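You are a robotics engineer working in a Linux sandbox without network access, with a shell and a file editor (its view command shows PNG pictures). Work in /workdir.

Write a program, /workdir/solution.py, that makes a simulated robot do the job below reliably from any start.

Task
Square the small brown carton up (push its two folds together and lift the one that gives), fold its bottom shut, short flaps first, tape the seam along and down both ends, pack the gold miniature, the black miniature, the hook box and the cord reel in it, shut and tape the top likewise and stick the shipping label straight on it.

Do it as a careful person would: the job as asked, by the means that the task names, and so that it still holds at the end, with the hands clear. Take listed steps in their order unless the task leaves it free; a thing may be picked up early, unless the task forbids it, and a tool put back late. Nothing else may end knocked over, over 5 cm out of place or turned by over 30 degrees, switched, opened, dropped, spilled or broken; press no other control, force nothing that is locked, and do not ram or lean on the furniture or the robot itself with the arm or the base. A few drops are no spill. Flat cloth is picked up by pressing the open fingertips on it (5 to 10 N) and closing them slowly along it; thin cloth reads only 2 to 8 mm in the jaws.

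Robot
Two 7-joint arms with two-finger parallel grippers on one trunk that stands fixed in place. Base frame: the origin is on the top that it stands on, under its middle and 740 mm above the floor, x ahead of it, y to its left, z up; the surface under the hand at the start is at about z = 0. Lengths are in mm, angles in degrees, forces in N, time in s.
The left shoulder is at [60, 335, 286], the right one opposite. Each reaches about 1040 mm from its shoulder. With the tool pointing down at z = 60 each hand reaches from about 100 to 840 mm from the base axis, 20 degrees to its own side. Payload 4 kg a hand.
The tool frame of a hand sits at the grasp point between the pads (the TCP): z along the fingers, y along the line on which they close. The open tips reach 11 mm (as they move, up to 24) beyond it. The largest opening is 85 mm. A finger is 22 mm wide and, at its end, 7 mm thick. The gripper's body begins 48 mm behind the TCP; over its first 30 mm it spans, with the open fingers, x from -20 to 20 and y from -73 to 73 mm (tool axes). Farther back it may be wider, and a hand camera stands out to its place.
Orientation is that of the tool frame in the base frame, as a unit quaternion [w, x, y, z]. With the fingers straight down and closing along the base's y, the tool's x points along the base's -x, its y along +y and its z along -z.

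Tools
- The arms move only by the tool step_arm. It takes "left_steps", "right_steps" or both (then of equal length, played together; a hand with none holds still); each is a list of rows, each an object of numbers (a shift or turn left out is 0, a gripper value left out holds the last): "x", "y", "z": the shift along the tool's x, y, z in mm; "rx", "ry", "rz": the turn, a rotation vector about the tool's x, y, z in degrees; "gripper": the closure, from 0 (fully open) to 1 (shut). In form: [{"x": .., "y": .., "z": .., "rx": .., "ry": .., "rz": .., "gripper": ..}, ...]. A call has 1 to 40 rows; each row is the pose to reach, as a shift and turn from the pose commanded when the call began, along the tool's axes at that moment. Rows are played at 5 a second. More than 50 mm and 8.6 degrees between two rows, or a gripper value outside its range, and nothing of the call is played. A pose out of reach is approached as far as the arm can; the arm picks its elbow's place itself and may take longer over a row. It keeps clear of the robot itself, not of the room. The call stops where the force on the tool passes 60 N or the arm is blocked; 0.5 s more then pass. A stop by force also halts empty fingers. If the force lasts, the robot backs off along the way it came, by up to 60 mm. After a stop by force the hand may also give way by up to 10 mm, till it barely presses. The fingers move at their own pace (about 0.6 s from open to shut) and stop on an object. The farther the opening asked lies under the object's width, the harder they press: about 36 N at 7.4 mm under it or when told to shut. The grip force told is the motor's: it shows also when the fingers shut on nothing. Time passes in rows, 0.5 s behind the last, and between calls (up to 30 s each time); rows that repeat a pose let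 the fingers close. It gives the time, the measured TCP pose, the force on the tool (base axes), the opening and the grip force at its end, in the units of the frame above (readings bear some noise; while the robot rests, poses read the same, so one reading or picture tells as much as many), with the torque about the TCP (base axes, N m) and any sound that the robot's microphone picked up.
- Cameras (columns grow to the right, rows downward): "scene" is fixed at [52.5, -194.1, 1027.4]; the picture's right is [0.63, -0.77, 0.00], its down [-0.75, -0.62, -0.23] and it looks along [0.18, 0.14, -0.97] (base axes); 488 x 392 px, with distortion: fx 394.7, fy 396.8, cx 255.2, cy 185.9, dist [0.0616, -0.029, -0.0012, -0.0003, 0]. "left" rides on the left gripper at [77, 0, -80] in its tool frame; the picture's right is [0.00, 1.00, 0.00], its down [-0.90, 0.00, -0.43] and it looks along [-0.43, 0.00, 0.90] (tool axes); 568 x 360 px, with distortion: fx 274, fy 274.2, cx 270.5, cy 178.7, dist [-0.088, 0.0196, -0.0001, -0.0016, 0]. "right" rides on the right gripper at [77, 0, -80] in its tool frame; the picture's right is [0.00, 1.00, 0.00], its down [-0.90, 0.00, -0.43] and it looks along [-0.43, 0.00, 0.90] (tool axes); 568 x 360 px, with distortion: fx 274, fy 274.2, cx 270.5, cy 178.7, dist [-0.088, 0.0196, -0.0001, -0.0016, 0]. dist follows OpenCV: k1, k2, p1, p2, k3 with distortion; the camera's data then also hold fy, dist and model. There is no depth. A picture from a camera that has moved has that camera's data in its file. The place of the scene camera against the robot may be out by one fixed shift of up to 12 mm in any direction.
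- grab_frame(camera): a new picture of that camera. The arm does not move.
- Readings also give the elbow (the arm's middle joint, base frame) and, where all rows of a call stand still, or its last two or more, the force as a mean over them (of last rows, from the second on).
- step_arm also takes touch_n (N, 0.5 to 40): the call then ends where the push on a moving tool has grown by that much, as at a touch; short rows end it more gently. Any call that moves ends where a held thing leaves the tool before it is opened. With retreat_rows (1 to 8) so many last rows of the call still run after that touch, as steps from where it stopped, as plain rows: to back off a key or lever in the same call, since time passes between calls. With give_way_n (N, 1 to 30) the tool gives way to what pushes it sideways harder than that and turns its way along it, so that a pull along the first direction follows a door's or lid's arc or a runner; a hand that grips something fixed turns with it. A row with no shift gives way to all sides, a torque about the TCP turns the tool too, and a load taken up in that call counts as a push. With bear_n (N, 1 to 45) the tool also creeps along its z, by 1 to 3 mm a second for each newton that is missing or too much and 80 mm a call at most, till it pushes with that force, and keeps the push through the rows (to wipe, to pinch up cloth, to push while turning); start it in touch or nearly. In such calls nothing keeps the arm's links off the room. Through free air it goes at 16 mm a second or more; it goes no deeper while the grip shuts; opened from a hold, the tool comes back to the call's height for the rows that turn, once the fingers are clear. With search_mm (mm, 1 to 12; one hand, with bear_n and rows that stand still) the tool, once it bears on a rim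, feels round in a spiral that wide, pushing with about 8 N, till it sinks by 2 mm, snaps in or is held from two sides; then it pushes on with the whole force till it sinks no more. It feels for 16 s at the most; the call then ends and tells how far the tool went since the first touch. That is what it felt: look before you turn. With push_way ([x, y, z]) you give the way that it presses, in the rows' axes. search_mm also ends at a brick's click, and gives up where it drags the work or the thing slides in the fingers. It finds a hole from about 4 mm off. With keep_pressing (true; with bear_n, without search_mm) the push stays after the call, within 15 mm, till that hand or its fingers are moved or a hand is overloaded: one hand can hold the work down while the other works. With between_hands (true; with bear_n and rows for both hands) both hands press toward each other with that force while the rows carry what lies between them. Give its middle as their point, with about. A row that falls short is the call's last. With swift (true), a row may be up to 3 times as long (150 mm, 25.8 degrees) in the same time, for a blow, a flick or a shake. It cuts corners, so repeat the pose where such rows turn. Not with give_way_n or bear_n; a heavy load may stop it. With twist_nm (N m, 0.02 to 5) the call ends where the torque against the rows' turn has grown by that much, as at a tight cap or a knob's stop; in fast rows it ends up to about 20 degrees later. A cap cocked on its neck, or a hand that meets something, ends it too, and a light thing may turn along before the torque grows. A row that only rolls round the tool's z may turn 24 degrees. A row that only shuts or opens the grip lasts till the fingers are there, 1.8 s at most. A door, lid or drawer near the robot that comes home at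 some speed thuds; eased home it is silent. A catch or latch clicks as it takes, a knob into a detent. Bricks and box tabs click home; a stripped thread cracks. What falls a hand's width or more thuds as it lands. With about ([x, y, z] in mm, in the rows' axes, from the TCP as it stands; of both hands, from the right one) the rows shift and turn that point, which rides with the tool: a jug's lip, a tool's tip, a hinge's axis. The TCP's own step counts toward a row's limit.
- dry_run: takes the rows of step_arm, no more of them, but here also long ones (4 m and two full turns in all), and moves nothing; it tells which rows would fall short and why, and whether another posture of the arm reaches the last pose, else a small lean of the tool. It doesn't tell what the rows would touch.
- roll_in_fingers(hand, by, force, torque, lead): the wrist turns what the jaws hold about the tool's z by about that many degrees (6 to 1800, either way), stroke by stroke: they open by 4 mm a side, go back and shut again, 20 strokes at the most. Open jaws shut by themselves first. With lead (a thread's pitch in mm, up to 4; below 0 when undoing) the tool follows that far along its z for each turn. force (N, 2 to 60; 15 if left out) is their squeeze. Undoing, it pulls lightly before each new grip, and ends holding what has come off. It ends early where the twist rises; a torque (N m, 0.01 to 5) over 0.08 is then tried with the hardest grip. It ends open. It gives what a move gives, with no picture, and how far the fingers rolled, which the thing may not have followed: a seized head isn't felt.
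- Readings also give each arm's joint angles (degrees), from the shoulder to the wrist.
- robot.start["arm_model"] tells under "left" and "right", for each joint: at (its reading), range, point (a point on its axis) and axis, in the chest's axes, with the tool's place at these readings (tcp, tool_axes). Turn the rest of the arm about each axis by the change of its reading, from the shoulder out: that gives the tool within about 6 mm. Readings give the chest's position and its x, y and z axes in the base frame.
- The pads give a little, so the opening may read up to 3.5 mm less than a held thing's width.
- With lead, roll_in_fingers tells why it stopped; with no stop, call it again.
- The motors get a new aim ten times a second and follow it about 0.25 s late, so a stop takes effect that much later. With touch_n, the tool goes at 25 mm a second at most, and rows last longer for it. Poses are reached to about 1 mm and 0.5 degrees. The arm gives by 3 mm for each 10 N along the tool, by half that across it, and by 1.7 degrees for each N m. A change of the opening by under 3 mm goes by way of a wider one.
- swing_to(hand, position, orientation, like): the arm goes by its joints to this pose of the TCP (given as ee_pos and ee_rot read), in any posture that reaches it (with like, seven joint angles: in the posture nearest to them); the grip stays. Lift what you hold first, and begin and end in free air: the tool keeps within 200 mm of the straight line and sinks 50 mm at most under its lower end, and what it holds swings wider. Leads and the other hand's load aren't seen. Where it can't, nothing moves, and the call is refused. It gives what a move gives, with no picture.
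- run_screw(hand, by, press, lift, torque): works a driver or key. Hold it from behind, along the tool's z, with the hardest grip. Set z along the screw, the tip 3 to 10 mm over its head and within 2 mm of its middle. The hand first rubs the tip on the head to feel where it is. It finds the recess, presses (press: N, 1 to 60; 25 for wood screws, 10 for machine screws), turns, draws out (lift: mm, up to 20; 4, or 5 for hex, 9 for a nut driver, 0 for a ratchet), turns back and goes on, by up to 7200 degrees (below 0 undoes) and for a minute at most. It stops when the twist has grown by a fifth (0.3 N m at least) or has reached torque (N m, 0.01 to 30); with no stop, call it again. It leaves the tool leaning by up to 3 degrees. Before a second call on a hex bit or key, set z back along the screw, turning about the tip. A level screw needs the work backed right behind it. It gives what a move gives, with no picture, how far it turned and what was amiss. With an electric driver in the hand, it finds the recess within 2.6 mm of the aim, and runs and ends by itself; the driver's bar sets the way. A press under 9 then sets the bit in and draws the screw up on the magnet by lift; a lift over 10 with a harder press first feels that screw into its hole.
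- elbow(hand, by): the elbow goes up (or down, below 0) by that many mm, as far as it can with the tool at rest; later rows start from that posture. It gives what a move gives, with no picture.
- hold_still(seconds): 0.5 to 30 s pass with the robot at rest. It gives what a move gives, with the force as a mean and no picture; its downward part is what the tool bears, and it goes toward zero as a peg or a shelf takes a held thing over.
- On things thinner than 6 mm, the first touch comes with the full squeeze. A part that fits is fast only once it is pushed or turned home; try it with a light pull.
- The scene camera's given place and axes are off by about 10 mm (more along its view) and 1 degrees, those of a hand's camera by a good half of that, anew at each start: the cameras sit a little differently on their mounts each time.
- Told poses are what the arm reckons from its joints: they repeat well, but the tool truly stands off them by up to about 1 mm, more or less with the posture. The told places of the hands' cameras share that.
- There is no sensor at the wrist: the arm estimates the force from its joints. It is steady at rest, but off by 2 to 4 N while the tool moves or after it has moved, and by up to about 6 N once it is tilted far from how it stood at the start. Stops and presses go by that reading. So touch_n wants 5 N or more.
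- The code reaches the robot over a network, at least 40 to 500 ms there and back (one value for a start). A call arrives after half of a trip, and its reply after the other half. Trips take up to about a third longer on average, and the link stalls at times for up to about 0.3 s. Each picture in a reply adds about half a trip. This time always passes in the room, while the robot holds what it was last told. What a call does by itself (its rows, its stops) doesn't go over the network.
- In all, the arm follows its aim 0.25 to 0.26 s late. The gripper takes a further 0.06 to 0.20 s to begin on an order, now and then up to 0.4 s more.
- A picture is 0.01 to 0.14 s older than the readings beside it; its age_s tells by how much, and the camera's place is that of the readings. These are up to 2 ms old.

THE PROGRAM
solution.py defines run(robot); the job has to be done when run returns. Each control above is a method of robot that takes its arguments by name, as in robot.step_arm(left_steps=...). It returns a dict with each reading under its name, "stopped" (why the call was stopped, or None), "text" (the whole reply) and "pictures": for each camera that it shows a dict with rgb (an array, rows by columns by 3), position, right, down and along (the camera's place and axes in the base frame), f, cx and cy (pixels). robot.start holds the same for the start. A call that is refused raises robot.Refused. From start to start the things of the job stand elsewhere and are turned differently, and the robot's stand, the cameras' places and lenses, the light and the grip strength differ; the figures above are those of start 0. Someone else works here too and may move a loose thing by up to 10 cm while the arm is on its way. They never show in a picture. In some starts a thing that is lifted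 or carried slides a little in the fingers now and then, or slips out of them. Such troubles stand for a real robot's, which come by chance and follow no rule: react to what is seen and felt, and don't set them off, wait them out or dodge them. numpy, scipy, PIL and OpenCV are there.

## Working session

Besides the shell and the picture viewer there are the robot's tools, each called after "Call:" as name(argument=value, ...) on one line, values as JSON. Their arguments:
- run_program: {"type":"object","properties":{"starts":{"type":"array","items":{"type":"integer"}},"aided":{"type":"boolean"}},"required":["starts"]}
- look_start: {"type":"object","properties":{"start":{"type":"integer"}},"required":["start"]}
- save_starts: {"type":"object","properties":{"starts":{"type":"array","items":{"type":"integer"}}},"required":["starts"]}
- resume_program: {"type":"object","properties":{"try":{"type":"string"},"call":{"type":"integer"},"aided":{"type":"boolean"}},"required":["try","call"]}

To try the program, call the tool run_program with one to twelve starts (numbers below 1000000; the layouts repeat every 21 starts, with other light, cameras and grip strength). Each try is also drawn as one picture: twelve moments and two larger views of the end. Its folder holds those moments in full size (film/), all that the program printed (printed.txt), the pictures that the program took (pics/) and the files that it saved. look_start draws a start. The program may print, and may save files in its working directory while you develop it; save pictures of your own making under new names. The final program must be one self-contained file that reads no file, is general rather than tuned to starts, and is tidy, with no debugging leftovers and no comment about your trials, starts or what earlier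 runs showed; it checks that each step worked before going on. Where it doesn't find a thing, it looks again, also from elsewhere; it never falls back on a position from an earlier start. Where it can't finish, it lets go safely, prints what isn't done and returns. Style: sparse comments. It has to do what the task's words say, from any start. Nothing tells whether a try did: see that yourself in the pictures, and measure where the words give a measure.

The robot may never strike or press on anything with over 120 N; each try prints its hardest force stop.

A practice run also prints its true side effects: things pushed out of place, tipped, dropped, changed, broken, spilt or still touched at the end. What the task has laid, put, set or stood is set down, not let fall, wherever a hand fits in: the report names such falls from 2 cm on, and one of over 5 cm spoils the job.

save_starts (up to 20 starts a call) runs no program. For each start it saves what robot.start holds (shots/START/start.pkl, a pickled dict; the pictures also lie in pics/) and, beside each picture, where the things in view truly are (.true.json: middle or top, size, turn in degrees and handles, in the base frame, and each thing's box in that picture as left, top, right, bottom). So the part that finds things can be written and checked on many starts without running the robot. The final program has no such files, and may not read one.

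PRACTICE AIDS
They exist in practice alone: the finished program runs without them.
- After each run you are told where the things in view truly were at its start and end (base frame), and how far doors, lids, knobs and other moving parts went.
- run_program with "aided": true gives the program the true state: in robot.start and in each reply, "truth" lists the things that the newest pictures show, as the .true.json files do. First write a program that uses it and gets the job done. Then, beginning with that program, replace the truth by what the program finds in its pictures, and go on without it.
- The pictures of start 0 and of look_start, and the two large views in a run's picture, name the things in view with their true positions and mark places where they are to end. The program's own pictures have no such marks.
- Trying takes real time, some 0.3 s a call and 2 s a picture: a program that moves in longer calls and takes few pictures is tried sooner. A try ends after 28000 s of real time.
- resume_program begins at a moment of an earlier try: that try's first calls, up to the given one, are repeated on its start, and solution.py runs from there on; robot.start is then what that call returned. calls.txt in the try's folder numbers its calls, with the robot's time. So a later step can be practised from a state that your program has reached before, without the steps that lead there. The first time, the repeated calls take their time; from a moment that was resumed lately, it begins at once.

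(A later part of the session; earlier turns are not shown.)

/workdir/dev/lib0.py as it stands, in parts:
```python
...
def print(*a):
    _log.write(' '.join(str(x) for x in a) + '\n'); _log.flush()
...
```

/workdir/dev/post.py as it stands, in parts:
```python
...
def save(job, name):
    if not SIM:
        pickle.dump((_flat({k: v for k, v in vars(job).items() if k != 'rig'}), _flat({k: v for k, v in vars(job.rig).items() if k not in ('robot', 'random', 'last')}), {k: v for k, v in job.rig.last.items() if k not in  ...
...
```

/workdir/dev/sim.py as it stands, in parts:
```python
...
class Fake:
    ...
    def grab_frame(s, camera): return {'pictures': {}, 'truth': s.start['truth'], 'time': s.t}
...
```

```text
truly, at the end (base frame, mm): small brown carton middle [141.0, -95.0, 52.0], turned 88.0 degrees; shipping label middle [190.0, -93.0, 105.0], turned 178.0 degrees; small brown carton left top flap middle [234.0, -159.0, 99.0], turned to 89.8 degrees (shut 90.0, open 0.0); small brown carton left wall middle [234.0, -207.0, 52.0], turned to 88.5 degrees (shut 90.0, open 0.0); small brown carton back top flap middle [286.0, -95.0, 103.0], turned to 90.0 degrees (shut 90.0, open 0.0); small brown carton front top flap middle [189.0, -96.0, 103.0], turned to 90.1 degrees (shut 90.0, open 0.0); label feeder middle [355.0, -323.0, 38.0], turned -84.0 degrees; small brown carton back wall middle [334.0, -97.0, 52.0], turned to 91.5 degrees (shut 90.0, open 0.0); small brown carton right top flap middle [241.0, -32.0, 99.0], turned to 89.8 degrees (shut 90.0, open 0.0); red tape gun middle [139.0, -481.0, 29.0], turned 3.0 degrees; small brown carton right wall middle [242.0, 16.0, 52.0], turned to 88.5 degrees (shut 90.0, open 0.0); carton leaflet middle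 [536.0, -96.0, 133.0], turned -90.0 degrees; order board middle [320.0, 195.0, 6.0], turned 172.0 degrees
truly, parts that move: small brown carton left top flap turns from 90 (shut) to 0 (open) degrees: 0 at the start, 0 to 94.3 on the way, 89.8 at the end; small brown carton front top flap turns from 90 (shut) to 0 (open) degrees: 0 at the start, 0 to 90.2 on the way, 90.1 at the end; small brown carton back top flap turns from 90 (shut) to 0 (open) degrees: 0 at the start, -5.7 to 90.2 on the way, 90 at the end; small brown carton left wall turns from 90 (shut) to 0 (open) degrees: 2 at the start, 2 to 135 on the way, 88.5 at the end; small brown carton back wall turns from 90 (shut) to 0 (open) degrees: 178 at the start, 45 to 178 on the way, 91.5 at the end; small brown carton left bottom flap turns from 90 (shut) to 0 (open) degrees: 0 at the start, 0 to 94.8 on the way, 89.8 at the end; small brown carton front bottom flap turns from 90 (shut) to 0 (open) degrees: 0 at the start, -5 to 90.2 on the way, 90 at the end; small brown carton back bottom flap turns from 90 (shut) to 0 (open) degrees: 0 at the start, -1.1 to 90.2 on the way, 90 at the end

start 138: the program ran to its end; ended at 1140 s after 404 calls; force stops 0; side effects: none; picture: runs/075_start138/film.png
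truly, at the start (base frame, mm): gold miniature middle [250.0, 284.0, 51.0], turned 51.0 degrees; small brown carton inside top [70.0, -71.0, 99.0], turned -90.0 degrees; black miniature middle [300.0, 243.0, 51.0], turned 51.0 degrees; hook box middle [415.0, 150.0, 24.0], turned 51.0 degrees; cord reel middle [354.0, 200.0, 30.0], turned 51.0 degrees; shipping label middle [339.0, -346.0, 75.0], turned -90.0 degrees; carton leaflet middle [540.0, -166.0, 133.0], turned -90.0 degrees; order board middle [335.0, 215.0, 6.0], turned 51.0 degrees; small brown carton left top flap middle [210.0, -56.0, 9.0], turned to 0.0 degrees (shut 90.0, open 0.0); small brown carton front top flap middle [214.0, -71.0, 2.0], turned to 0.0 degrees (shut 90.0, open 0.0); blue team shirt middle [654.0, 220.0, 31.0], its own corners (two of the hem, then the upper outer ends) [[686.0, 232.0, 9.0], [660.0, 238.0, 1.0], [596.0, 307.0, 1.0], [681.0, 121.0, 2.0]], the middle of its top edge [610.0, 204.0, 2.0], 21% lying open; label feeder middle [365.0, -346.0, 38.0], turned -90.0 degrees; small brown carton back top flap middle [214.0, -261.0, 12.0], turned to 0.0 degrees (shut 90.0, open 0.0); small brown carton left wall middle [115.0, -56.0, 9.0], turned to 2.0 degrees (shut 90.0, open 0.0)
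truly, at the end (base frame, mm): small brown carton middle [147.0, -101.0, 52.0], turned 89.0 degrees; shipping label middle [196.0, -103.0, 105.0], turned 179.0 degrees; small brown carton left top flap middle [240.0, -164.0, 99.0], turned to 89.8 degrees (shut 90.0, open 0.0); small brown carton left wall middle [241.0, -212.0, 52.0], turned to 88.0 degrees (shut 90.0, open 0.0); small brown carton back top flap middle [292.0, -98.0, 103.0], turned to 90.0 degrees (shut 90.0, open 0.0); small brown carton front top flap middle [195.0, -102.0, 103.0], turned to 90.1 degrees (shut 90.0, open 0.0); label feeder middle [365.0, -346.0, 38.0], turned -90.0 degrees; small brown carton back wall middle [340.0, -100.0, 52.0], turned to 92.0 degrees (shut 90.0, open 0.0); small brown carton right top flap middle [247.0, -37.0, 99.0], turned to 89.8 degrees (shut 90.0, open 0.0); carton leaflet middle [540.0, -166.0, 133.0], turned -90.0 degrees; red tape gun middle [127.0, -481.0, 29.0], turned 5.0 degrees; small brown carton right wall middle [246.0, 11.0, 52.0], turned to 88.0 degrees (shut 90.0, open 0.0); order board middle [335.0, 215.0, 6.0], turned 51.0 degrees
truly, parts that move: small brown carton left top flap turns from 90 (shut) to 0 (open) degrees: 0 at the start, 0 to 93.6 on the way, 89.8 at the end; small brown carton front top flap turns from 90 (shut) to 0 (open) degrees: 0 at the start, 0 to 90.2 on the way, 90.1 at the end; small brown carton back top flap turns from 90 (shut) to 0 (open) degrees: 0 at the start, -5.8 to 90.2 on the way, 90 at the end; small brown carton left wall turns from 90 (shut) to 0 (open) degrees: 2 at the start, 2 to 132.7 on the way, 88 at the end; small brown carton back wall turns from 90 (shut) to 0 (open) degrees: 178 at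 the start, 47.3 to 178 on the way, 92 at the end; small brown carton back bottom flap turns from 90 (shut) to 0 (open) degrees: 0 at the start, -1.5 to 90.2 on the way, 90 at the end; small brown carton right top flap turns from 90 (shut) to 0 (open) degrees: -0 at the start, -0 to 94.5 on the way, 89.8 at the end; small brown carton right wall turns from 90 (shut) to 0 (open) degrees: 2 at the start, 2 to 132.7 on the way, 88 at the end

start 139: the program ran to its end; ended at 1109 s after 428 calls; force stops 0; side effects: none; picture: runs/075_start139/film.png
truly, at the start (base frame, mm): gold miniature middle [191.0, 164.0, 51.0], turned 94.0 degrees; small brown carton inside top [70.0, -71.0, 99.0], turned -90.0 degrees; black miniature middle [256.0, 169.0, 51.0], turned 94.0 degrees; hook box middle [404.0, 180.0, 24.0], turned 94.0 degrees; cord reel middle [325.0, 174.0, 30.0], turned 94.0 degrees; shipping label middle [339.0, -346.0, 75.0], turned -90.0 degrees; carton leaflet middle [540.0, -166.0, 133.0], turned -90.0 degrees; label feeder middle [365.0, -346.0, 38.0], turned -90.0 degrees; order board middle [301.0, 172.0, 6.0], turned 94.0 degrees; blue team shirt middle [654.0, 221.0, 31.0], its own corners (two of the hem, then the upper outer ends) [[686.0, 232.0, 9.0], [660.0, 239.0, 1.0], [596.0, 307.0, 1.0], [681.0, 121.0, 2.0]], the middle of its top edge [610.0, 204.0, 2.0], 21% lying open; small brown carton back top flap middle [214.0, -261.0, 12.0], turned to 0.0 degrees (shut 90.0, open 0.0); small brown carton front top flap middle [214.0, -71.0, 2.0], turned to 0.0 degrees (shut 90.0, open 0.0); small brown carton left top flap middle [210.0, -56.0, 9.0], turned to 0.0 degrees (shut 90.0, open 0.0); small brown carton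 left wall middle [115.0, -56.0, 9.0], turned to 2.0 degrees (shut 90.0, open 0.0); small brown carton back wall middle [115.0, -261.0, 12.0], turned to 178.0 degrees (shut 90.0, open 0.0)
truly, at the end (base frame, mm): small brown carton middle [147.0, -95.0, 52.0], turned 89.0 degrees; shipping label middle [195.0, -97.0, 105.0], turned 180.0 degrees; small brown carton left top flap middle [243.0, -159.0, 99.0], turned to 89.8 degrees (shut 90.0, open 0.0); small brown carton left wall middle [242.0, -208.0, 52.0], turned to 89.8 degrees (shut 90.0, open 0.0); small brown carton back top flap middle [292.0, -96.0, 103.0], turned to 90.0 degrees (shut 90.0, open 0.0); small brown carton front top flap middle [195.0, -95.0, 103.0], turned to 90.1 degrees (shut 90.0, open 0.0); label feeder middle [365.0, -346.0, 38.0], turned -90.0 degrees; small brown carton back wall middle [340.0, -97.0, 52.0], turned to 90.2 degrees (shut 90.0, open 0.0); small brown carton right top flap middle [244.0, -32.0, 99.0], turned to 89.8 degrees (shut 90.0, open 0.0); carton leaflet middle [540.0, -166.0, 133.0], turned -90.0 degrees; red tape gun middle [129.0, -479.0, 29.0], turned 5.0 degrees; small brown carton right wall middle [245.0, 16.0, 52.0], turned to 89.8 degrees (shut 90.0, open 0.0); order board middle [301.0, 172.0, 6.0], turned 94.0 degrees
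truly, parts that move: small brown carton back top flap turns from 90 (shut) to 0 (open) degrees: 0 at the start, -4.7 to 90.2 on the way, 90 at the end; small brown carton front top flap turns from 90 (shut) to 0 (open) degrees: 0 at the start, 0 to 90.2 on the way, 90.1 at the end; small brown carton left top flap turns from 90 (shut) to 0 (open) degrees: 0 at the start, 0 to 93.4 on the way, 89.8 at the end; small brown carton left wall turns from 90 (shut) to 0 (open) degrees: 2 at the start, 2 to 134.8 on the way, 89.8 at the end; small brown carton back wall turns from 90 (shut) to 0 (open) degrees: 178 at the start, 45.2 to 178 on the way, 90.2 at the end; small brown carton back bottom flap turns from 90 (shut) to 0 (open) degrees: 0 at the start, 0 to 90.2 on the way, 90 at the end; small brown carton right top flap turns from 90 (shut) to 0 (open) degrees: -0 at the start, -1.5 to 93.7 on the way, 89.8 at the end; small brown carton right wall turns from 90 (shut) to 0 (open) degrees: 2 at the start, 2 to 134.8 on the way, 89.8 at the end
the load slipped out of the right hand
```

```bash
cd /workdir; ls runs/075_start133 runs/075_start133/film runs/075_start133/pics; cat runs/075_start133/calls.txt | cut -c1-220 | tail -45
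```

```text
runs/075_start133:
calls.txt
film
film.png
pics
printed.txt
solution.py

runs/075_start133/film:
00_0s.png
01_19s.png
02_41s.png
03_56s.png
04_86s.png
05_96s.png
06_120s.png
07_135s.png
08_162s.png
09_182s.png
10_228s.png
11_248s.png

runs/075_start133/pics:
000_left.json
000_left.png
000_right.json
000_right.png
000_scene.json
000_scene.png
007_left.json
007_left.png
009_left.json
009_left.png
014_left.json
014_left.png
016_left.json
016_left.png
020_right.json
020_right.png
024_right.json
024_right.png
030_right.json
030_right.png
032_right.json
032_right.png
036_right.json
036_right.png
044_left.json
044_left.png
045_right.json
045_right.png
052_left.json
052_left.png
054_right.json
054_right.png
061_left.json
061_left.png
062_right.json
062_right.png
095_left.json
095_left.png
098_right.json
098_right.png
102_right.json
102_right.png
104_right.json
104_right.png
110_left.json
110_left.png
111_right.json
111_right.png
47 122.1 s grab_frame
48 123.9 s step_arm
49 125.6 s step_arm
50 127.8 s step_arm
51 128.9 s step_arm
52 131.7 s step_arm
53 133.6 s step_arm
54 135.5 s step_arm
55 138.4 s step_arm
56 141.5 s step_arm
57 143.9 s step_arm
58 146.9 s step_arm
59 152.0 s step_arm
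60 154.3 s step_arm
61 155.7 s step_arm
62 158.8 s step_arm
63 162.5 s step_arm
64 163.8 s step_arm
65 165.1 s step_arm
66 171.6 s step_arm
67 173.1 s step_arm
68 179.4 s step_arm
69 182.1 s step_arm
70 184.6 s step_arm
71 191.8 s swing_to
72 192.0 s grab_frame
73 195.8 s swing_to
74 197.7 s step_arm
75 197.9 s grab_frame
76 201.5 s swing_to
77 205.0 s swing_to
78 205.2 s grab_frame
79 208.7 s swing_to
80 208.9 s grab_frame
81 228.2 s swing_to
82 232.5 s swing_to
83 236.8 s swing_to
84 237.9 s step_arm
85 238.1 s grab_frame
86 238.4 s grab_frame
87 240.3 s step_arm
88 241.6 s step_arm
89 245.3 s step_arm
90 246.6 s step_arm
91 248.1 s step_arm
```

View /workdir/runs/075_start133/film.png

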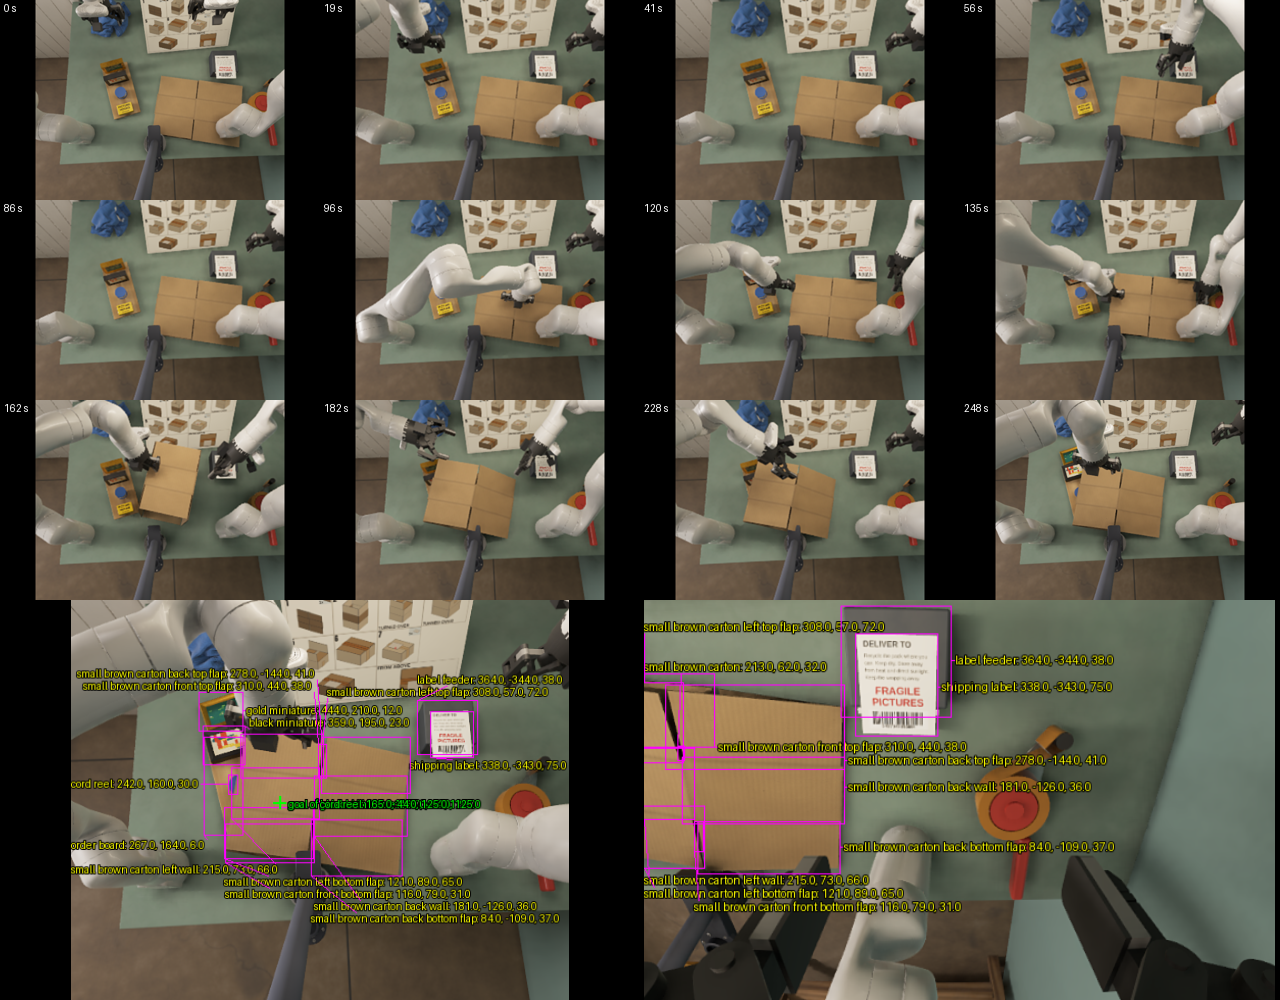

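```bash
cd /workdir && ls runs/075_start139/pics/*.png | tail -32 | xargs -n1 basename | tr '\n' ' '; ls runs/075_start139/film; cat dev/build.py; cat dev/post.py
```

```text
166_right.png 173_right.png 176_right.png 183_right.png 187_right.png 197_right.png 224_right.png 235_left.png 238_right.png 240_right.png 278_left.png 283_right.png 288_right.png 304_left.png 319_left.png 334_left.png 348_left.png 351_right.png 375_right.png 377_right.png 382_right.png 387_right.png 394_right.png 421_right.png 433_left.png 436_right.png 438_right.png 440_right.png 442_right.png 455_right.png 479_right.png 481_right.png 00_0s.png
01_44s.png
02_90s.png
03_129s.png
04_185s.png
05_261s.png
06_329s.png
07_463s.png
08_656s.png
09_858s.png
10_955s.png
11_1109s.png
"""build.py [final | dev [run_dir step]] [extra.py]"""
import sys, glob, base64, os
src = ''.join(open(f).read() for f in sorted(glob.glob('/workdir/src/p?.py')))
a = sys.argv[1:]
if a[0] != 'final':
    src += open('/workdir/dev/post.py').read()
    if len(a) > 2 and not a[1].endswith('.py'):
        d = glob.glob(f'/workdir/runs/{a[1]}*')[0]; f = glob.glob(f'{d}/state_{a[2]}_*.pkl')[0]
        print(os.path.basename(d), 'call', f.split('_')[-1][:-4])
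        src += f"\nSTATE = {base64.b64encode(open(f, 'rb').read())!r}\nFIRST = {a[2]!r}\n"
    if a[-1].endswith('.py'): src += open(a[-1]).read()
open('/workdir/solution.py', 'w').write(src)


# ================= development harness
import pickle, base64, traceback, sys, time as _time
np.set_printoptions(precision=1, suppress=True, linewidth=200)
STATE = FIRST = None; LAST = None; SIM = globals().get('SIM', False)
_log = open('log.txt', 'w')
def log(*a):
    _log.write(' '.join(' '.join(str(x).split()).replace('[ ', '[').replace(' ]', ']') for x in a) + '\n'); _log.flush()
def _truth(r):
    out = []
    for t in r.get('truth', []):
        nm = t['name']
        if nm.startswith('small brown'):
            nm = nm[19:]
            if nm == 'inside': out.append(f"in{t['top']}/{t['yaw']}")
            elif nm == '' and 'yaw' in t: out.append(f"body{t['centre']}/{t['yaw']}/{t.get('tilt')}")
            elif nm == 'left wall': out.append(f"W={t['now']:.0f}")
            elif 'flap' in nm and abs(t['now']) > 2.5: out.append(f"{nm[0]}{nm.split()[1][0].upper()}={t['now']:.0f}")
        elif 'centre' in t and 'yaw' in t:
            k = (tuple(t['centre']), t['yaw'], t.get('tilt'))
            if _seen.get(nm) != k: out.append(f"{nm}{t['centre']}/{t['yaw']}/{t.get('tilt')}"); _seen[nm] = k
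    s = ' '.join(sorted(out)).replace('.0', '').replace(', ', ',')
    if s and s != _seen.get(0): log('      T', s)
    _seen[0] = s
_seen = {}
class Spy:
    def __init__(s, r): s.r, s.start, s.Refused, s.n = r, r.start, r.Refused, 0
    def __getattr__(s, name):
        def call(**k):
            s.n += 1
            try: r = getattr(s.r, name)(**k)
            except s.Refused as e: log(s.n, 'REFUSED', name, e); raise
            if name == 'grab_frame': log(s.n, 'picture', k['camera']); _truth(r)
            for line in r.get('text', '').split('\n'):
                if 'short' in line or 'reach' in line: log(s.n, 'SHORT', line[-200:])
            if r.get('sound'): log(s.n, 'SOUND', r['sound'])
            if r.get('stopped') and 'changed by' not in r['stopped']: log(s.n, 'STOP', r['stopped'][:110], *[(h[0], r[h + '_ee_pos'], r[h + '_force']) for h in HANDS])
            return r
        return call
def _where():
    f = sys._getframe(2)
    while f and type(f.f_locals.get('self')).__name__ != 'Job': f = f.f_back
    return f'{f.f_code.co_name}:{f.f_lineno}' if f else ''
def _show(rig, h, tag):
    l = rig.last
    log(rig.robot.n, f"{l['time']:.0f}s", tag, h[0], np.round(rig.pose(h)[0]).astype(int), 'd', rig.give(h), 'F', np.round(l[h + '_force']).astype(int), 'w', round(rig.width(h), 1), *(['g', rig.give(h, (ROLLER - ON_GUN[0]) @ ON_GUN[1])] if 'tape' in tag and h == 'right' or 'press' in tag else []), *(['q', np.round(rig.joints(h)).astype(int)] if 'travel' in tag else []))
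_move, _travel, _note = Rig.move, Rig.travel, Job.note
def move(rig, left=None, right=None, **k):
    w = _where()
    if SIM: rig.robot.r.tag = w
    try: r = _move(rig, left, right, **k)
    finally:
        for h, x in zip(HANDS, (left, right)):
            if x is not None: _show(rig, h, w + (' TOUCH' if rig.last['stopped'] else ''))
        _truth(rig.last)
    return r
def travel(rig, h, *a):
    w = _where()
    if SIM: rig.robot.r.tag = w + '*'
    try: _travel(rig, h, *a)
    finally: _show(rig, h, w + ' travel')
def note(job, name, b): log('   note', name, b.c, round(b.yaw, 1), b.size); _note(job, name, b)
Rig.move, Rig.travel, Job.note = move, travel, note
def _tell(name, show=lambda r: r):
    f = globals()[name]
    def g(*a, **k):
        r = f(*a, **k); log('   =', name, *([r.c, round(r.yaw, 1), r.size, 'q', _Q[-1:]] if isinstance(r, Block) else [show(r)])); return r
    globals()[name] = g
_Q = []; _fit = fit
def fit(*a, **k):
    r = _fit(*a, **k); _Q.append(round(float(r[2]), 2)); return r
for _n in ('find_flat', 'find_label', 'find_gun', 'find_box', 'hub_in_hand', 'label_in_hand'): _tell(_n)
_tell('tape_on_end', lambda r: r * 100); _tell('plan_rise', lambda r: f'{r[0].knots[0]} {r[0].knots[3]} {r[1]:.1f}')
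_tell('calibrate', len)
def _flat(x):
    if isinstance(x, Block): return ('Block', x.c, x.yaw, x.size)
    if isinstance(x, Rise): return ('Rise', x.x, x.fold, x.z)
    if isinstance(x, dict): return {k: _flat(v) for k, v in x.items()}
    return [_flat(v) for v in x] if isinstance(x, list) else x
def _unflat(x):
    if isinstance(x, tuple) and len(x) == 4 and isinstance(x[0], str) and x[0] == 'Block': return Block(*x[1:])
    if isinstance(x, tuple) and len(x) == 4 and isinstance(x[0], str) and x[0] == 'Rise':
        r = Rise(x[1]); r.fold, r.z = x[2:]; return r
    if isinstance(x, dict): return {k: _unflat(v) for k, v in x.items()}
    return [_unflat(v) for v in x] if isinstance(x, list) else x
def save(job, name):
    if not SIM:
        pickle.dump((_flat({k: v for k, v in vars(job).items() if k != 'rig'}), _flat({k: v for k, v in vars(job.rig).items() if k not in ('robot', 'random', 'last')}), {k: v for k, v in job.rig.last.items() if k not in ('pictures', 'truth')}, job.rig.robot.n), open(f'state_{name}_{job.rig.robot.n}.pkl', 'wb'))
def load(robot):
    spy = Spy(robot)
    if not STATE: return Job(spy)
    a, b, last, spy.n = pickle.loads(base64.b64decode(STATE))
    if 'left_ee_pos' not in robot.start: spy.start = last
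    job = Job(spy); vars(job).update(_unflat(a)); vars(job.rig).update(_unflat(b)); return job
def _saving(name):
    f = getattr(Job, name)
    def g(job, *a): save(job, name + ''.join(str(x) for x in a if isinstance(x, int))); return f(job, *a)
    setattr(Job, name, g)
_saving('tape')
def run(robot):
    job = load(robot); _truth(robot.start)
    try:
        if 'custom' in globals(): return custom(job, job.rig)
        for k, (name, step) in list(enumerate(job.steps()))[int(FIRST or 0):LAST]:
            log('==', k, name); save(job, k); step()
        log('== finished'); save(job, 'end')
    except Trouble as e: log('TROUBLE', e); print('TROUBLE', e); SIM or robot.grab_frame(camera='scene'); job.give_up()
    except Exception: log(traceback.format_exc()); print(traceback.format_exc()[-600:])
_tell('sightings', lambda r: [f'{s:.2f} {b.c} {b.yaw:.0f} h{b.size[2]:.0f}' for s, b in sorted(r, key=lambda x: -x[0])[:2]])
```

```bash
cd /workdir && sed -n '/^class Rig/,$p' src/p3.py | head -330
```

```text
class Rig:
    """The robot, what it was last told, what it carries and what stands round it."""

    def __init__(self, robot):
        self.robot, self.last = robot, robot.start
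        self.aim = {h: self.pose(h) for h in HANDS}
        self.load = {h: NOTHING for h in HANDS}
        self.mounts = {h: np.zeros(6) for h in HANDS}
        self.table, self.things = {}, {}
        self.random = np.random.default_rng(0)

    def pose(self, hand):
        w, x, y, z = self.last[hand + '_ee_rot']
        return V(*self.last[hand + '_ee_pos']), Rotation.from_quat([x, y, z, w]).as_matrix()

    def joints(self, hand):
        return V(*self.last[hand + '_joint angles'])

    def width(self, hand):
        return self.last[hand + '_grip_width']

    def give(self, hand, point=(0, 0, 0)):
        """How far a point of the tool is pushed from where it was told to be."""
        (p, R), (p0, R0) = self.pose(hand), self.aim[hand]
        return p - p0 + (R - R0) @ point

    def balls(self, hand, q=None):
        q = self.joints(hand) if q is None else q
        return np.vstack([placed(self.load[hand], *forward(hand, q)[:2]), arm_balls(hand, q, self.width(hand))])

    def gaps(self, hand, q, rest):
        """Clearances of the arm at q, each less its safety margin; rest: the balls of the other arm."""
        A = self.balls(hand, q)
        blocks = ROOM + [b for thing in self.things.values() for b in thing]
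        return np.array([ball_gap(A, rest) - 50, ball_gap(A[:-14], np.vstack([A[-7:], COLUMNS[hand]])) - 35,
                         ball_gap(A, np.vstack([MAST, COLUMNS[other(hand)]])) - 35, (A[:, 2] - A[:, 3]).min() - 30]
                        + [block_gap(A, b) - 25 for b in blocks])

    def clearance(self, hand, q):
        return self.gaps(hand, q, self.balls(other(hand))).min()

    def move(self, left=None, right=None, v=40, w=7.5, hold=0, within=None, **options):
        """Goes straight through poses (place, axes[, opening]), by v mm and w degrees a row at most.

        Returns False if a touch that was asked for ended the move."""
        ways = {h: way if isinstance(way, list) else [way] for h, way in zip(HANDS, (left, right)) if way is not None}
        if within:
            ways = {h: [within.put(pose) for pose in way] for h, way in ways.items()}
        rows = [{h: self.aim[h] for h in ways}]
        for k in range(max(map(len, ways.values()))):
            begin, end = rows[-1], {h: way[min(k, len(way) - 1)] for h, way in ways.items()}
            n = int(max(max(np.linalg.norm(end[h][0] - begin[h][0]) / v,
                            np.linalg.norm(rvec(begin[h][1].T @ end[h][1])) / w) for h in ways) - 1e-6) + 1
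            rows += [{h: (begin[h][0] + (end[h][0] - begin[h][0]) * i / n, slerp(begin[h][1], end[h][1], i / n)) + end[h][2:]
                      for h in ways} for i in range(1, n + 1)]
        rows, failures = rows[1:] + rows[-1:] * hold, 0
        while rows:
            steps = {h + '_steps': [self.row(h, row[h]) for row in rows[:40]] for h in ways}
            try:
                self.last = self.robot.step_arm(**steps, **options)
            except self.robot.Refused as refusal:
                raise Trouble(f'a move was refused: {refusal}')
            stopped = self.last['stopped']
            short = re.findall(r'(left|right) hand out of reach[^:]*: row (\d+)', self.last['text'])
            done = int(short[0][1]) if short else min(len(rows), 40)
            resting = {h: self.aim[h] for h in HANDS if h not in ways}
            self.aim.update({h: rows[done - 1][h][:2] for h in ways})
            self.aim.update({h: self.pose(h) for h in HANDS if stopped or h in dict(short)})
            if short and not stopped:
                failures += 1
                if failures > 3 or any(np.linalg.norm(self.aim[h][0] - rows[done - 1][h][0]) > 15 for h in ways):
                    raise Trouble(f'the {short[0][0]} hand fell short')
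            if not stopped:
                rows = rows[done:]
            elif self.let_go(stopped):
                rest = rows[max(int(re.search(r'row (\d+)', stopped)[1]) - 1, 0):]
                return self.move(**resting, **{h: [row[h] for row in rest] for h in ways}, v=48, w=8.4, **options)
            elif 'touch_n' in options:
                return False
            else:
                raise Trouble(f'the arm was stopped {stopped}')
            if any(np.linalg.norm(self.give(h)) > 25 for h in ways):
                self.aim.update({h: self.pose(h) for h in ways})
                raise Trouble('the arms were in each other\'s way')
        return True

    def both(self, pairs, **options):
        return self.move(*map(list, zip(*pairs)), **options)

    def go(self, hand, way, **options):
        return self.move(**{hand: way}, **options)

    def grip(self, hand, width):
        self.go(hand, self.aim[hand] + (width,), hold=2)
        return self.width(hand)

    def row(self, hand, pose):
        p, R = self.aim[hand]
        row = dict(zip(('x', 'y', 'z', 'rx', 'ry', 'rz'), np.r_[R.T @ (pose[0] - p), rvec(R.T @ pose[1])].tolist()))
        if len(pose) > 2:
            row['gripper'] = float(np.clip(1 - pose[2] / 85, 0, 1))
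        return row

    def let_go(self, stopped):
        """Whether a stop only tells that the fingers came off something that they weren't carrying."""
        if 'held thing left' not in stopped:
            return False
        for hand in HANDS:
            if len(self.load[hand]) and other(hand) + ' hand' not in stopped:
                raise Slipped(f'the load slipped out of the {hand} hand')
        return True

    def swing(self, hand, q, pose=None):
        p, R = pose[:2] if pose else forward(hand, q)[:2]
        x, y, z, w = Rotation.from_matrix(R).as_quat().tolist()
        self.last = self.robot.swing_to(hand=hand, position=p.tolist(), orientation=[w, x, y, z], like=q.tolist())
        stopped = self.last['stopped']
        self.aim.update({h: self.pose(h) for h in HANDS} if stopped else {hand: (p, R)})
        if stopped and not self.let_go(stopped):
            raise Trouble(f'the arm was stopped {stopped}')
        if stopped:
            self.swing(hand, q, pose)

    def route(self, hand, goal, attempt):
        """Joint angles to go through, clear of all that is known."""
        start, rest = self.joints(hand), self.balls(other(hand))
        need = np.minimum(0, np.minimum(self.gaps(hand, start, rest), self.gaps(hand, goal, rest)) - 3)

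        def free(q):
            return (np.minimum(LOW, start) <= q).all() and (q <= np.maximum(HIGH, start)).all() and (self.gaps(hand, q, rest) >= need).all()

        def joined(a, b):
            ks = np.linspace(0, 1, int(np.abs(b - a).max() / 3) + 2)[1:-1]
            return all(free(a + (b - a) * k) for k in self.random.permutation(ks))

        def cost(a, b):
            return np.linalg.norm((a - b) * (1, 1, .8, 1, .5, .5, .3))

        if attempt < 2 and joined(start, goal):
            return [goal]
        nodes = [start, goal]
        for q, by in product((start, goal), (70 * Z, 150 * Z, 250 * Z, V(90, 0, 90))):
            p, R = forward(hand, q)[:2]
            nodes.append(inverse(hand, p + by, R, q)[0])
        (p0, R0), (p1, R1) = forward(hand, start)[:2], forward(hand, goal)[:2]
        for k, by in product((.25, .5, .7, .85), (0 * Z, 55 * Z, V(30, 0, 55), 120 * Z)):
            nodes.append(inverse(hand, p0 + (p1 - p0) * k + by, slerp(R0, R1, k), start + (goal - start) * k)[0])
        seeds = len(nodes)
        for spread in np.linspace(3, 35, 150 + 150 * attempt):
            a, b = self.random.choice(seeds, 2, replace=False)
            nodes.append(nodes[a] + (nodes[b] - nodes[a]) * self.random.random() + self.random.normal(0, spread, 7))
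        nodes = nodes[:2] + [q for q in nodes[2:] if free(q)]
        heap, done = [(0, 0, [0])], set()
        while heap:
            _, length, path = heappop(heap)
            if path[-1] in done or path == [0, 1] or path[1:] and not joined(nodes[path[-2]], nodes[path[-1]]):
                continue
            if path[-1] == 1:
                return [nodes[k] for k in path[1:]]
            done.add(path[-1])
            for k in set(range(len(nodes))) - done:
                further = length + cost(nodes[path[-1]], nodes[k]) + 10
                heappush(heap, (further + cost(nodes[k], goal), further, path + [k]))

    def travel(self, hand, pose, swivel=0):
        """Goes to a pose through free air, ending in the arm's usual posture."""
        goal, margin = posture(hand, *pose[:2], swivel)
        if margin < 0:
            raise Trouble(f'a place is out of reach of the {hand} hand')
        for attempt in range(5):
            try:
                for q in self.route(hand, goal, attempt) or ():
                    start = self.joints(hand)
                    n = int(np.abs(q - start)[:6].max() / (20 if attempt else 50)) + 1
                    for k in range(1, n + 1):
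                        self.swing(hand, start + (q - start) * k / n, pose if q is goal and k == n else None)
                    if q is goal:
                        return
            except self.robot.Refused:
                pass
        raise Trouble(f'the {hand} arm found no way')

    def view(self, hand, picture):
        view = View(picture, self.mounts[hand])
        fingers = placed(hand_balls(self.width(hand))[:19], *self.pose(hand))
        view.hide(np.vstack([fingers + (0, 0, 0, 4), self.balls(other(hand)) + (0, 0, 0, 8), MAST + (0, 0, 0, 4)]
                            + [c + (0, 0, 0, 7) for c in COLUMNS.values()]))
        if hand in self.table:
            view.sort_colours(self.table[hand])
        return view

    def look(self, hand):
        return self.view(hand, self.robot.grab_frame(camera=hand)['pictures'][hand])

    def look_past_fingers(self, hand):
        if self.width(hand) < 80 and not len(self.load[hand]):
            self.grip(hand, 85)
        return self.look(hand)

    def look_from(self, hand, eyes, target, ups=(X, Y, -Y, -X)):
        """A view of target from the first of the eyes that the camera can get to, or None."""
        for eye in eyes:
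            options = []
            for up in ups:
                if np.linalg.norm(np.cross(unit(target - eye), unit(up))) > .4:
                    pose = looking(eye, target, up)
                    q, margin = posture(hand, *pose)
                    if margin > 6 and self.clearance(hand, q) > -5:
                        options.append((np.linalg.norm((q - self.joints(hand)) * (1, 1, 1, 1, 1, 1, .5)), pose))
            if options:
                self.travel(hand, min(options, key=lambda o: o[0])[1])
                return self.look_past_fingers(hand)
```

```bash
cd /workdir && cat > solution.py <<'E'
def run(robot):
    s = robot.start
    print({k: v for k, v in s.items() if k in ('left_ee_pos', 'right_ee_pos', 'left_force', 'right_force', 'left_grip_width', 'stopped', 'left_ee_rot', 'right_ee_rot')})
    for c in ('scene', 'left', 'right'):
        r = robot.grab_frame(camera=c)
        for t in r.get('truth', []):
            if 'carton' in t['name'] and c == 'scene': print({k: v for k, v in t.items() if k in ('name', 'centre', 'yaw', 'tilt', 'now')})
E
python3 - <<'E'
from PIL import Image
import glob
runs=[150,147,145,131,132,134,135,136,137,138,139]
W,H=426,270
sheet=Image.new('RGB',(W*4,H*3))
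for i,r in enumerate(runs):
    f=sorted(glob.glob(f'/workdir/runs/075_start{r}/pics/*_right.png'))[-1]
    sheet.paste(Image.open(f).resize((W,H)),(W*(i%4),H*(i//4)))
sheet.save('/tmp/ends075.png')
E
```

```text
(no output)
```

Call:
resume_program(try="075_start133", call=67, aided=true)

```text
start 133: the program ran to its end; ended at 174 s after 3 calls; force stops 0; side effects: parcel is still touched; parcel back is still touched; picture: runs/076_start133/film.png
truly, at the start (base frame, mm): gold miniature middle [373.0, 191.0, 51.0], turned -75.0 degrees; small brown carton inside top [126.0, -108.0, 99.0], turned -101.0 degrees; black miniature middle [310.0, 175.0, 51.0], turned -75.0 degrees; hook box middle [167.0, 138.0, 24.0], turned -75.0 degrees; cord reel middle [243.0, 158.0, 30.0], turned -75.0 degrees; shipping label middle [338.0, -343.0, 75.0], turned -92.0 degrees; carton leaflet middle [564.0, -176.0, 133.0], turned -87.0 degrees; order board middle [266.0, 164.0, 6.0], turned -75.0 degrees; label feeder middle [364.0, -344.0, 38.0], turned -92.0 degrees; blue team shirt middle [654.0, 221.0, 31.0], its own corners (two of the hem, then the upper outer ends) [[686.0, 232.0, 9.0], [660.0, 239.0, 1.0], [596.0, 307.0, 1.0], [681.0, 121.0, 2.0]], the middle of its top edge [610.0, 204.0, 2.0], 21% lying open; small brown carton left top flap middle [265.0, -119.0, 9.0], turned to 0.0 degrees (shut 90.0, open 0.0); small brown carton front top flap middle [266.0, -135.0, 2.0], turned to 0.0 degrees (shut 90.0, open 0.0); small brown carton back top flap middle [231.0, -321.0, 12.0], turned to 0.0 degrees (shut 90.0, open 0.0); small brown carton left wall middle [172.0, -102.0, 9.0], turned to 2.0 degrees (shut 90.0, open 0.0)
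truly, at the end (base frame, mm): small brown carton middle [254.0, 27.0, 116.0], turned -14.0 degrees; gold miniature middle [373.0, 191.0, 51.0], turned -75.0 degrees; hook box middle [167.0, 138.0, 24.0], turned -75.0 degrees; cord reel middle [243.0, 158.0, 30.0], turned -75.0 degrees; shipping label middle [338.0, -343.0, 75.0], turned -92.0 degrees; small brown carton back wall middle [207.0, -161.0, 117.0], turned to 90.0 degrees (shut 90.0, open 0.0); small brown carton front bottom flap middle [158.0, 51.0, 110.0], turned to -0.1 degrees (shut 90.0, open 0.0); small brown carton left wall middle [223.0, -65.0, 228.0], turned to 90.0 degrees (shut 90.0, open 0.0); small brown carton back top flap middle [303.0, -183.0, 123.0], turned to 1.2 degrees (shut 90.0, open 0.0); small brown carton back bottom flap middle [111.0, -137.0, 110.0], turned to 0.0 degrees (shut 90.0, open 0.0); small brown carton front top flap middle [349.0, 4.0, 122.0], turned to 0.1 degrees (shut 90.0, open 0.0); small brown carton left bottom flap middle [131.0, -42.0, 221.0], turned to 0.7 degrees (shut 90.0, open 0.0); small brown carton left top flap middle [315.0, -88.0, 234.0], turned to 0.2 degrees (shut 90.0, open 0.0); order board middle [266.0, 164.0, 6.0], turned -75.0 degrees; small brown carton right bottom flap middle [145.0, -46.0, 2.0], turned to 3.8 degrees (shut 90.0, open 0.0); label feeder middle [364.0, -344.0, 38.0], turned -92.0 degrees
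truly, parts that move: small brown carton left top flap turns from 90 (shut) to 0 (open) degrees: 0 at the start, 0 to 0.2 on the way, 0.2 at the end; small brown carton front top flap turns from 90 (shut) to 0 (open) degrees: 0 at the start, 0 to 0.1 on the way, 0.1 at the end; small brown carton back top flap turns from 90 (shut) to 0 (open) degrees: 0 at the start, 0 to 2.6 on the way, 1.2 at the end; small brown carton left wall turns from 90 (shut) to 0 (open) degrees: 2 at the start, 2 to 132.3 on the way, 90 at the end; small brown carton back wall turns from 90 (shut) to 0 (open) degrees: 178 at the start, 47.7 to 178 on the way, 90 at the end; small brown carton back bottom flap turns from 90 (shut) to 0 (open) degrees: 0 at the start, 0 to 0 on the way, 0 at the end; small brown carton left bottom flap turns from 90 (shut) to 0 (open) degrees: 0 at the start, 0 to 1.7 on the way, 0.7 at the end; small brown carton front bottom flap turns from 90 (shut) to 0 (open) degrees: 0 at the start, -1.3 to 0 on the way, -0.1 at the end
{'stopped': None, 'left_ee_pos': [244.1, 39.5, 182.7], 'left_ee_rot': [0.71, 0.694, -0.082, -0.087], 'left_force': [10.3, 14.2, 46.2], 'left_grip_width': 86.0, 'right_ee_pos': [199.9, -179.9, 178.7], 'right_ee_rot': [-0.079, -0.509, 0.765, 0.386], 'right_force': [-0.8, -7.9, 1.6]}
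{'name': 'small brown carton', 'centre': [254.0, 27.0, 116.0], 'yaw': -14.0, 'tilt': 90}
{'name': 'small brown carton back wall', 'centre': [207.0, -161.0, 117.0], 'now': 90.0}
{'name': 'small brown carton front bottom flap', 'centre': [158.0, 51.0, 110.0], 'now': -0.2}
{'name': 'small brown carton left wall', 'centre': [223.0, -65.0, 228.0], 'now': 90.0}
{'name': 'small brown carton back top flap', 'centre': [303.0, -183.0, 123.0], 'now': 1.2}
{'name': 'small brown carton back bottom flap', 'centre': [112.0, -137.0, 110.0], 'now': 0.0}
{'name': 'small brown carton front top flap', 'centre': [349.0, 4.0, 122.0], 'now': 0.1}
{'name': 'small brown carton left bottom flap', 'centre': [132.0, -42.0, 221.0], 'now': 0.7}
{'name': 'small brown carton left top flap', 'centre': [315.0, -88.0, 234.0], 'now': 0.2}
{'name': 'small brown carton right bottom flap', 'centre': [145.0, -46.0, 2.0], 'now': 3.8}
```

```bash
cd /workdir && cp /tmp/solution_074.py solution.py; ls runs | tail -2; ls runs/076*/pics
```

```text
075_start150
076_start133
090_scene.json
090_scene.png
091_left.json
091_left.png
092_right.json
092_right.png
```

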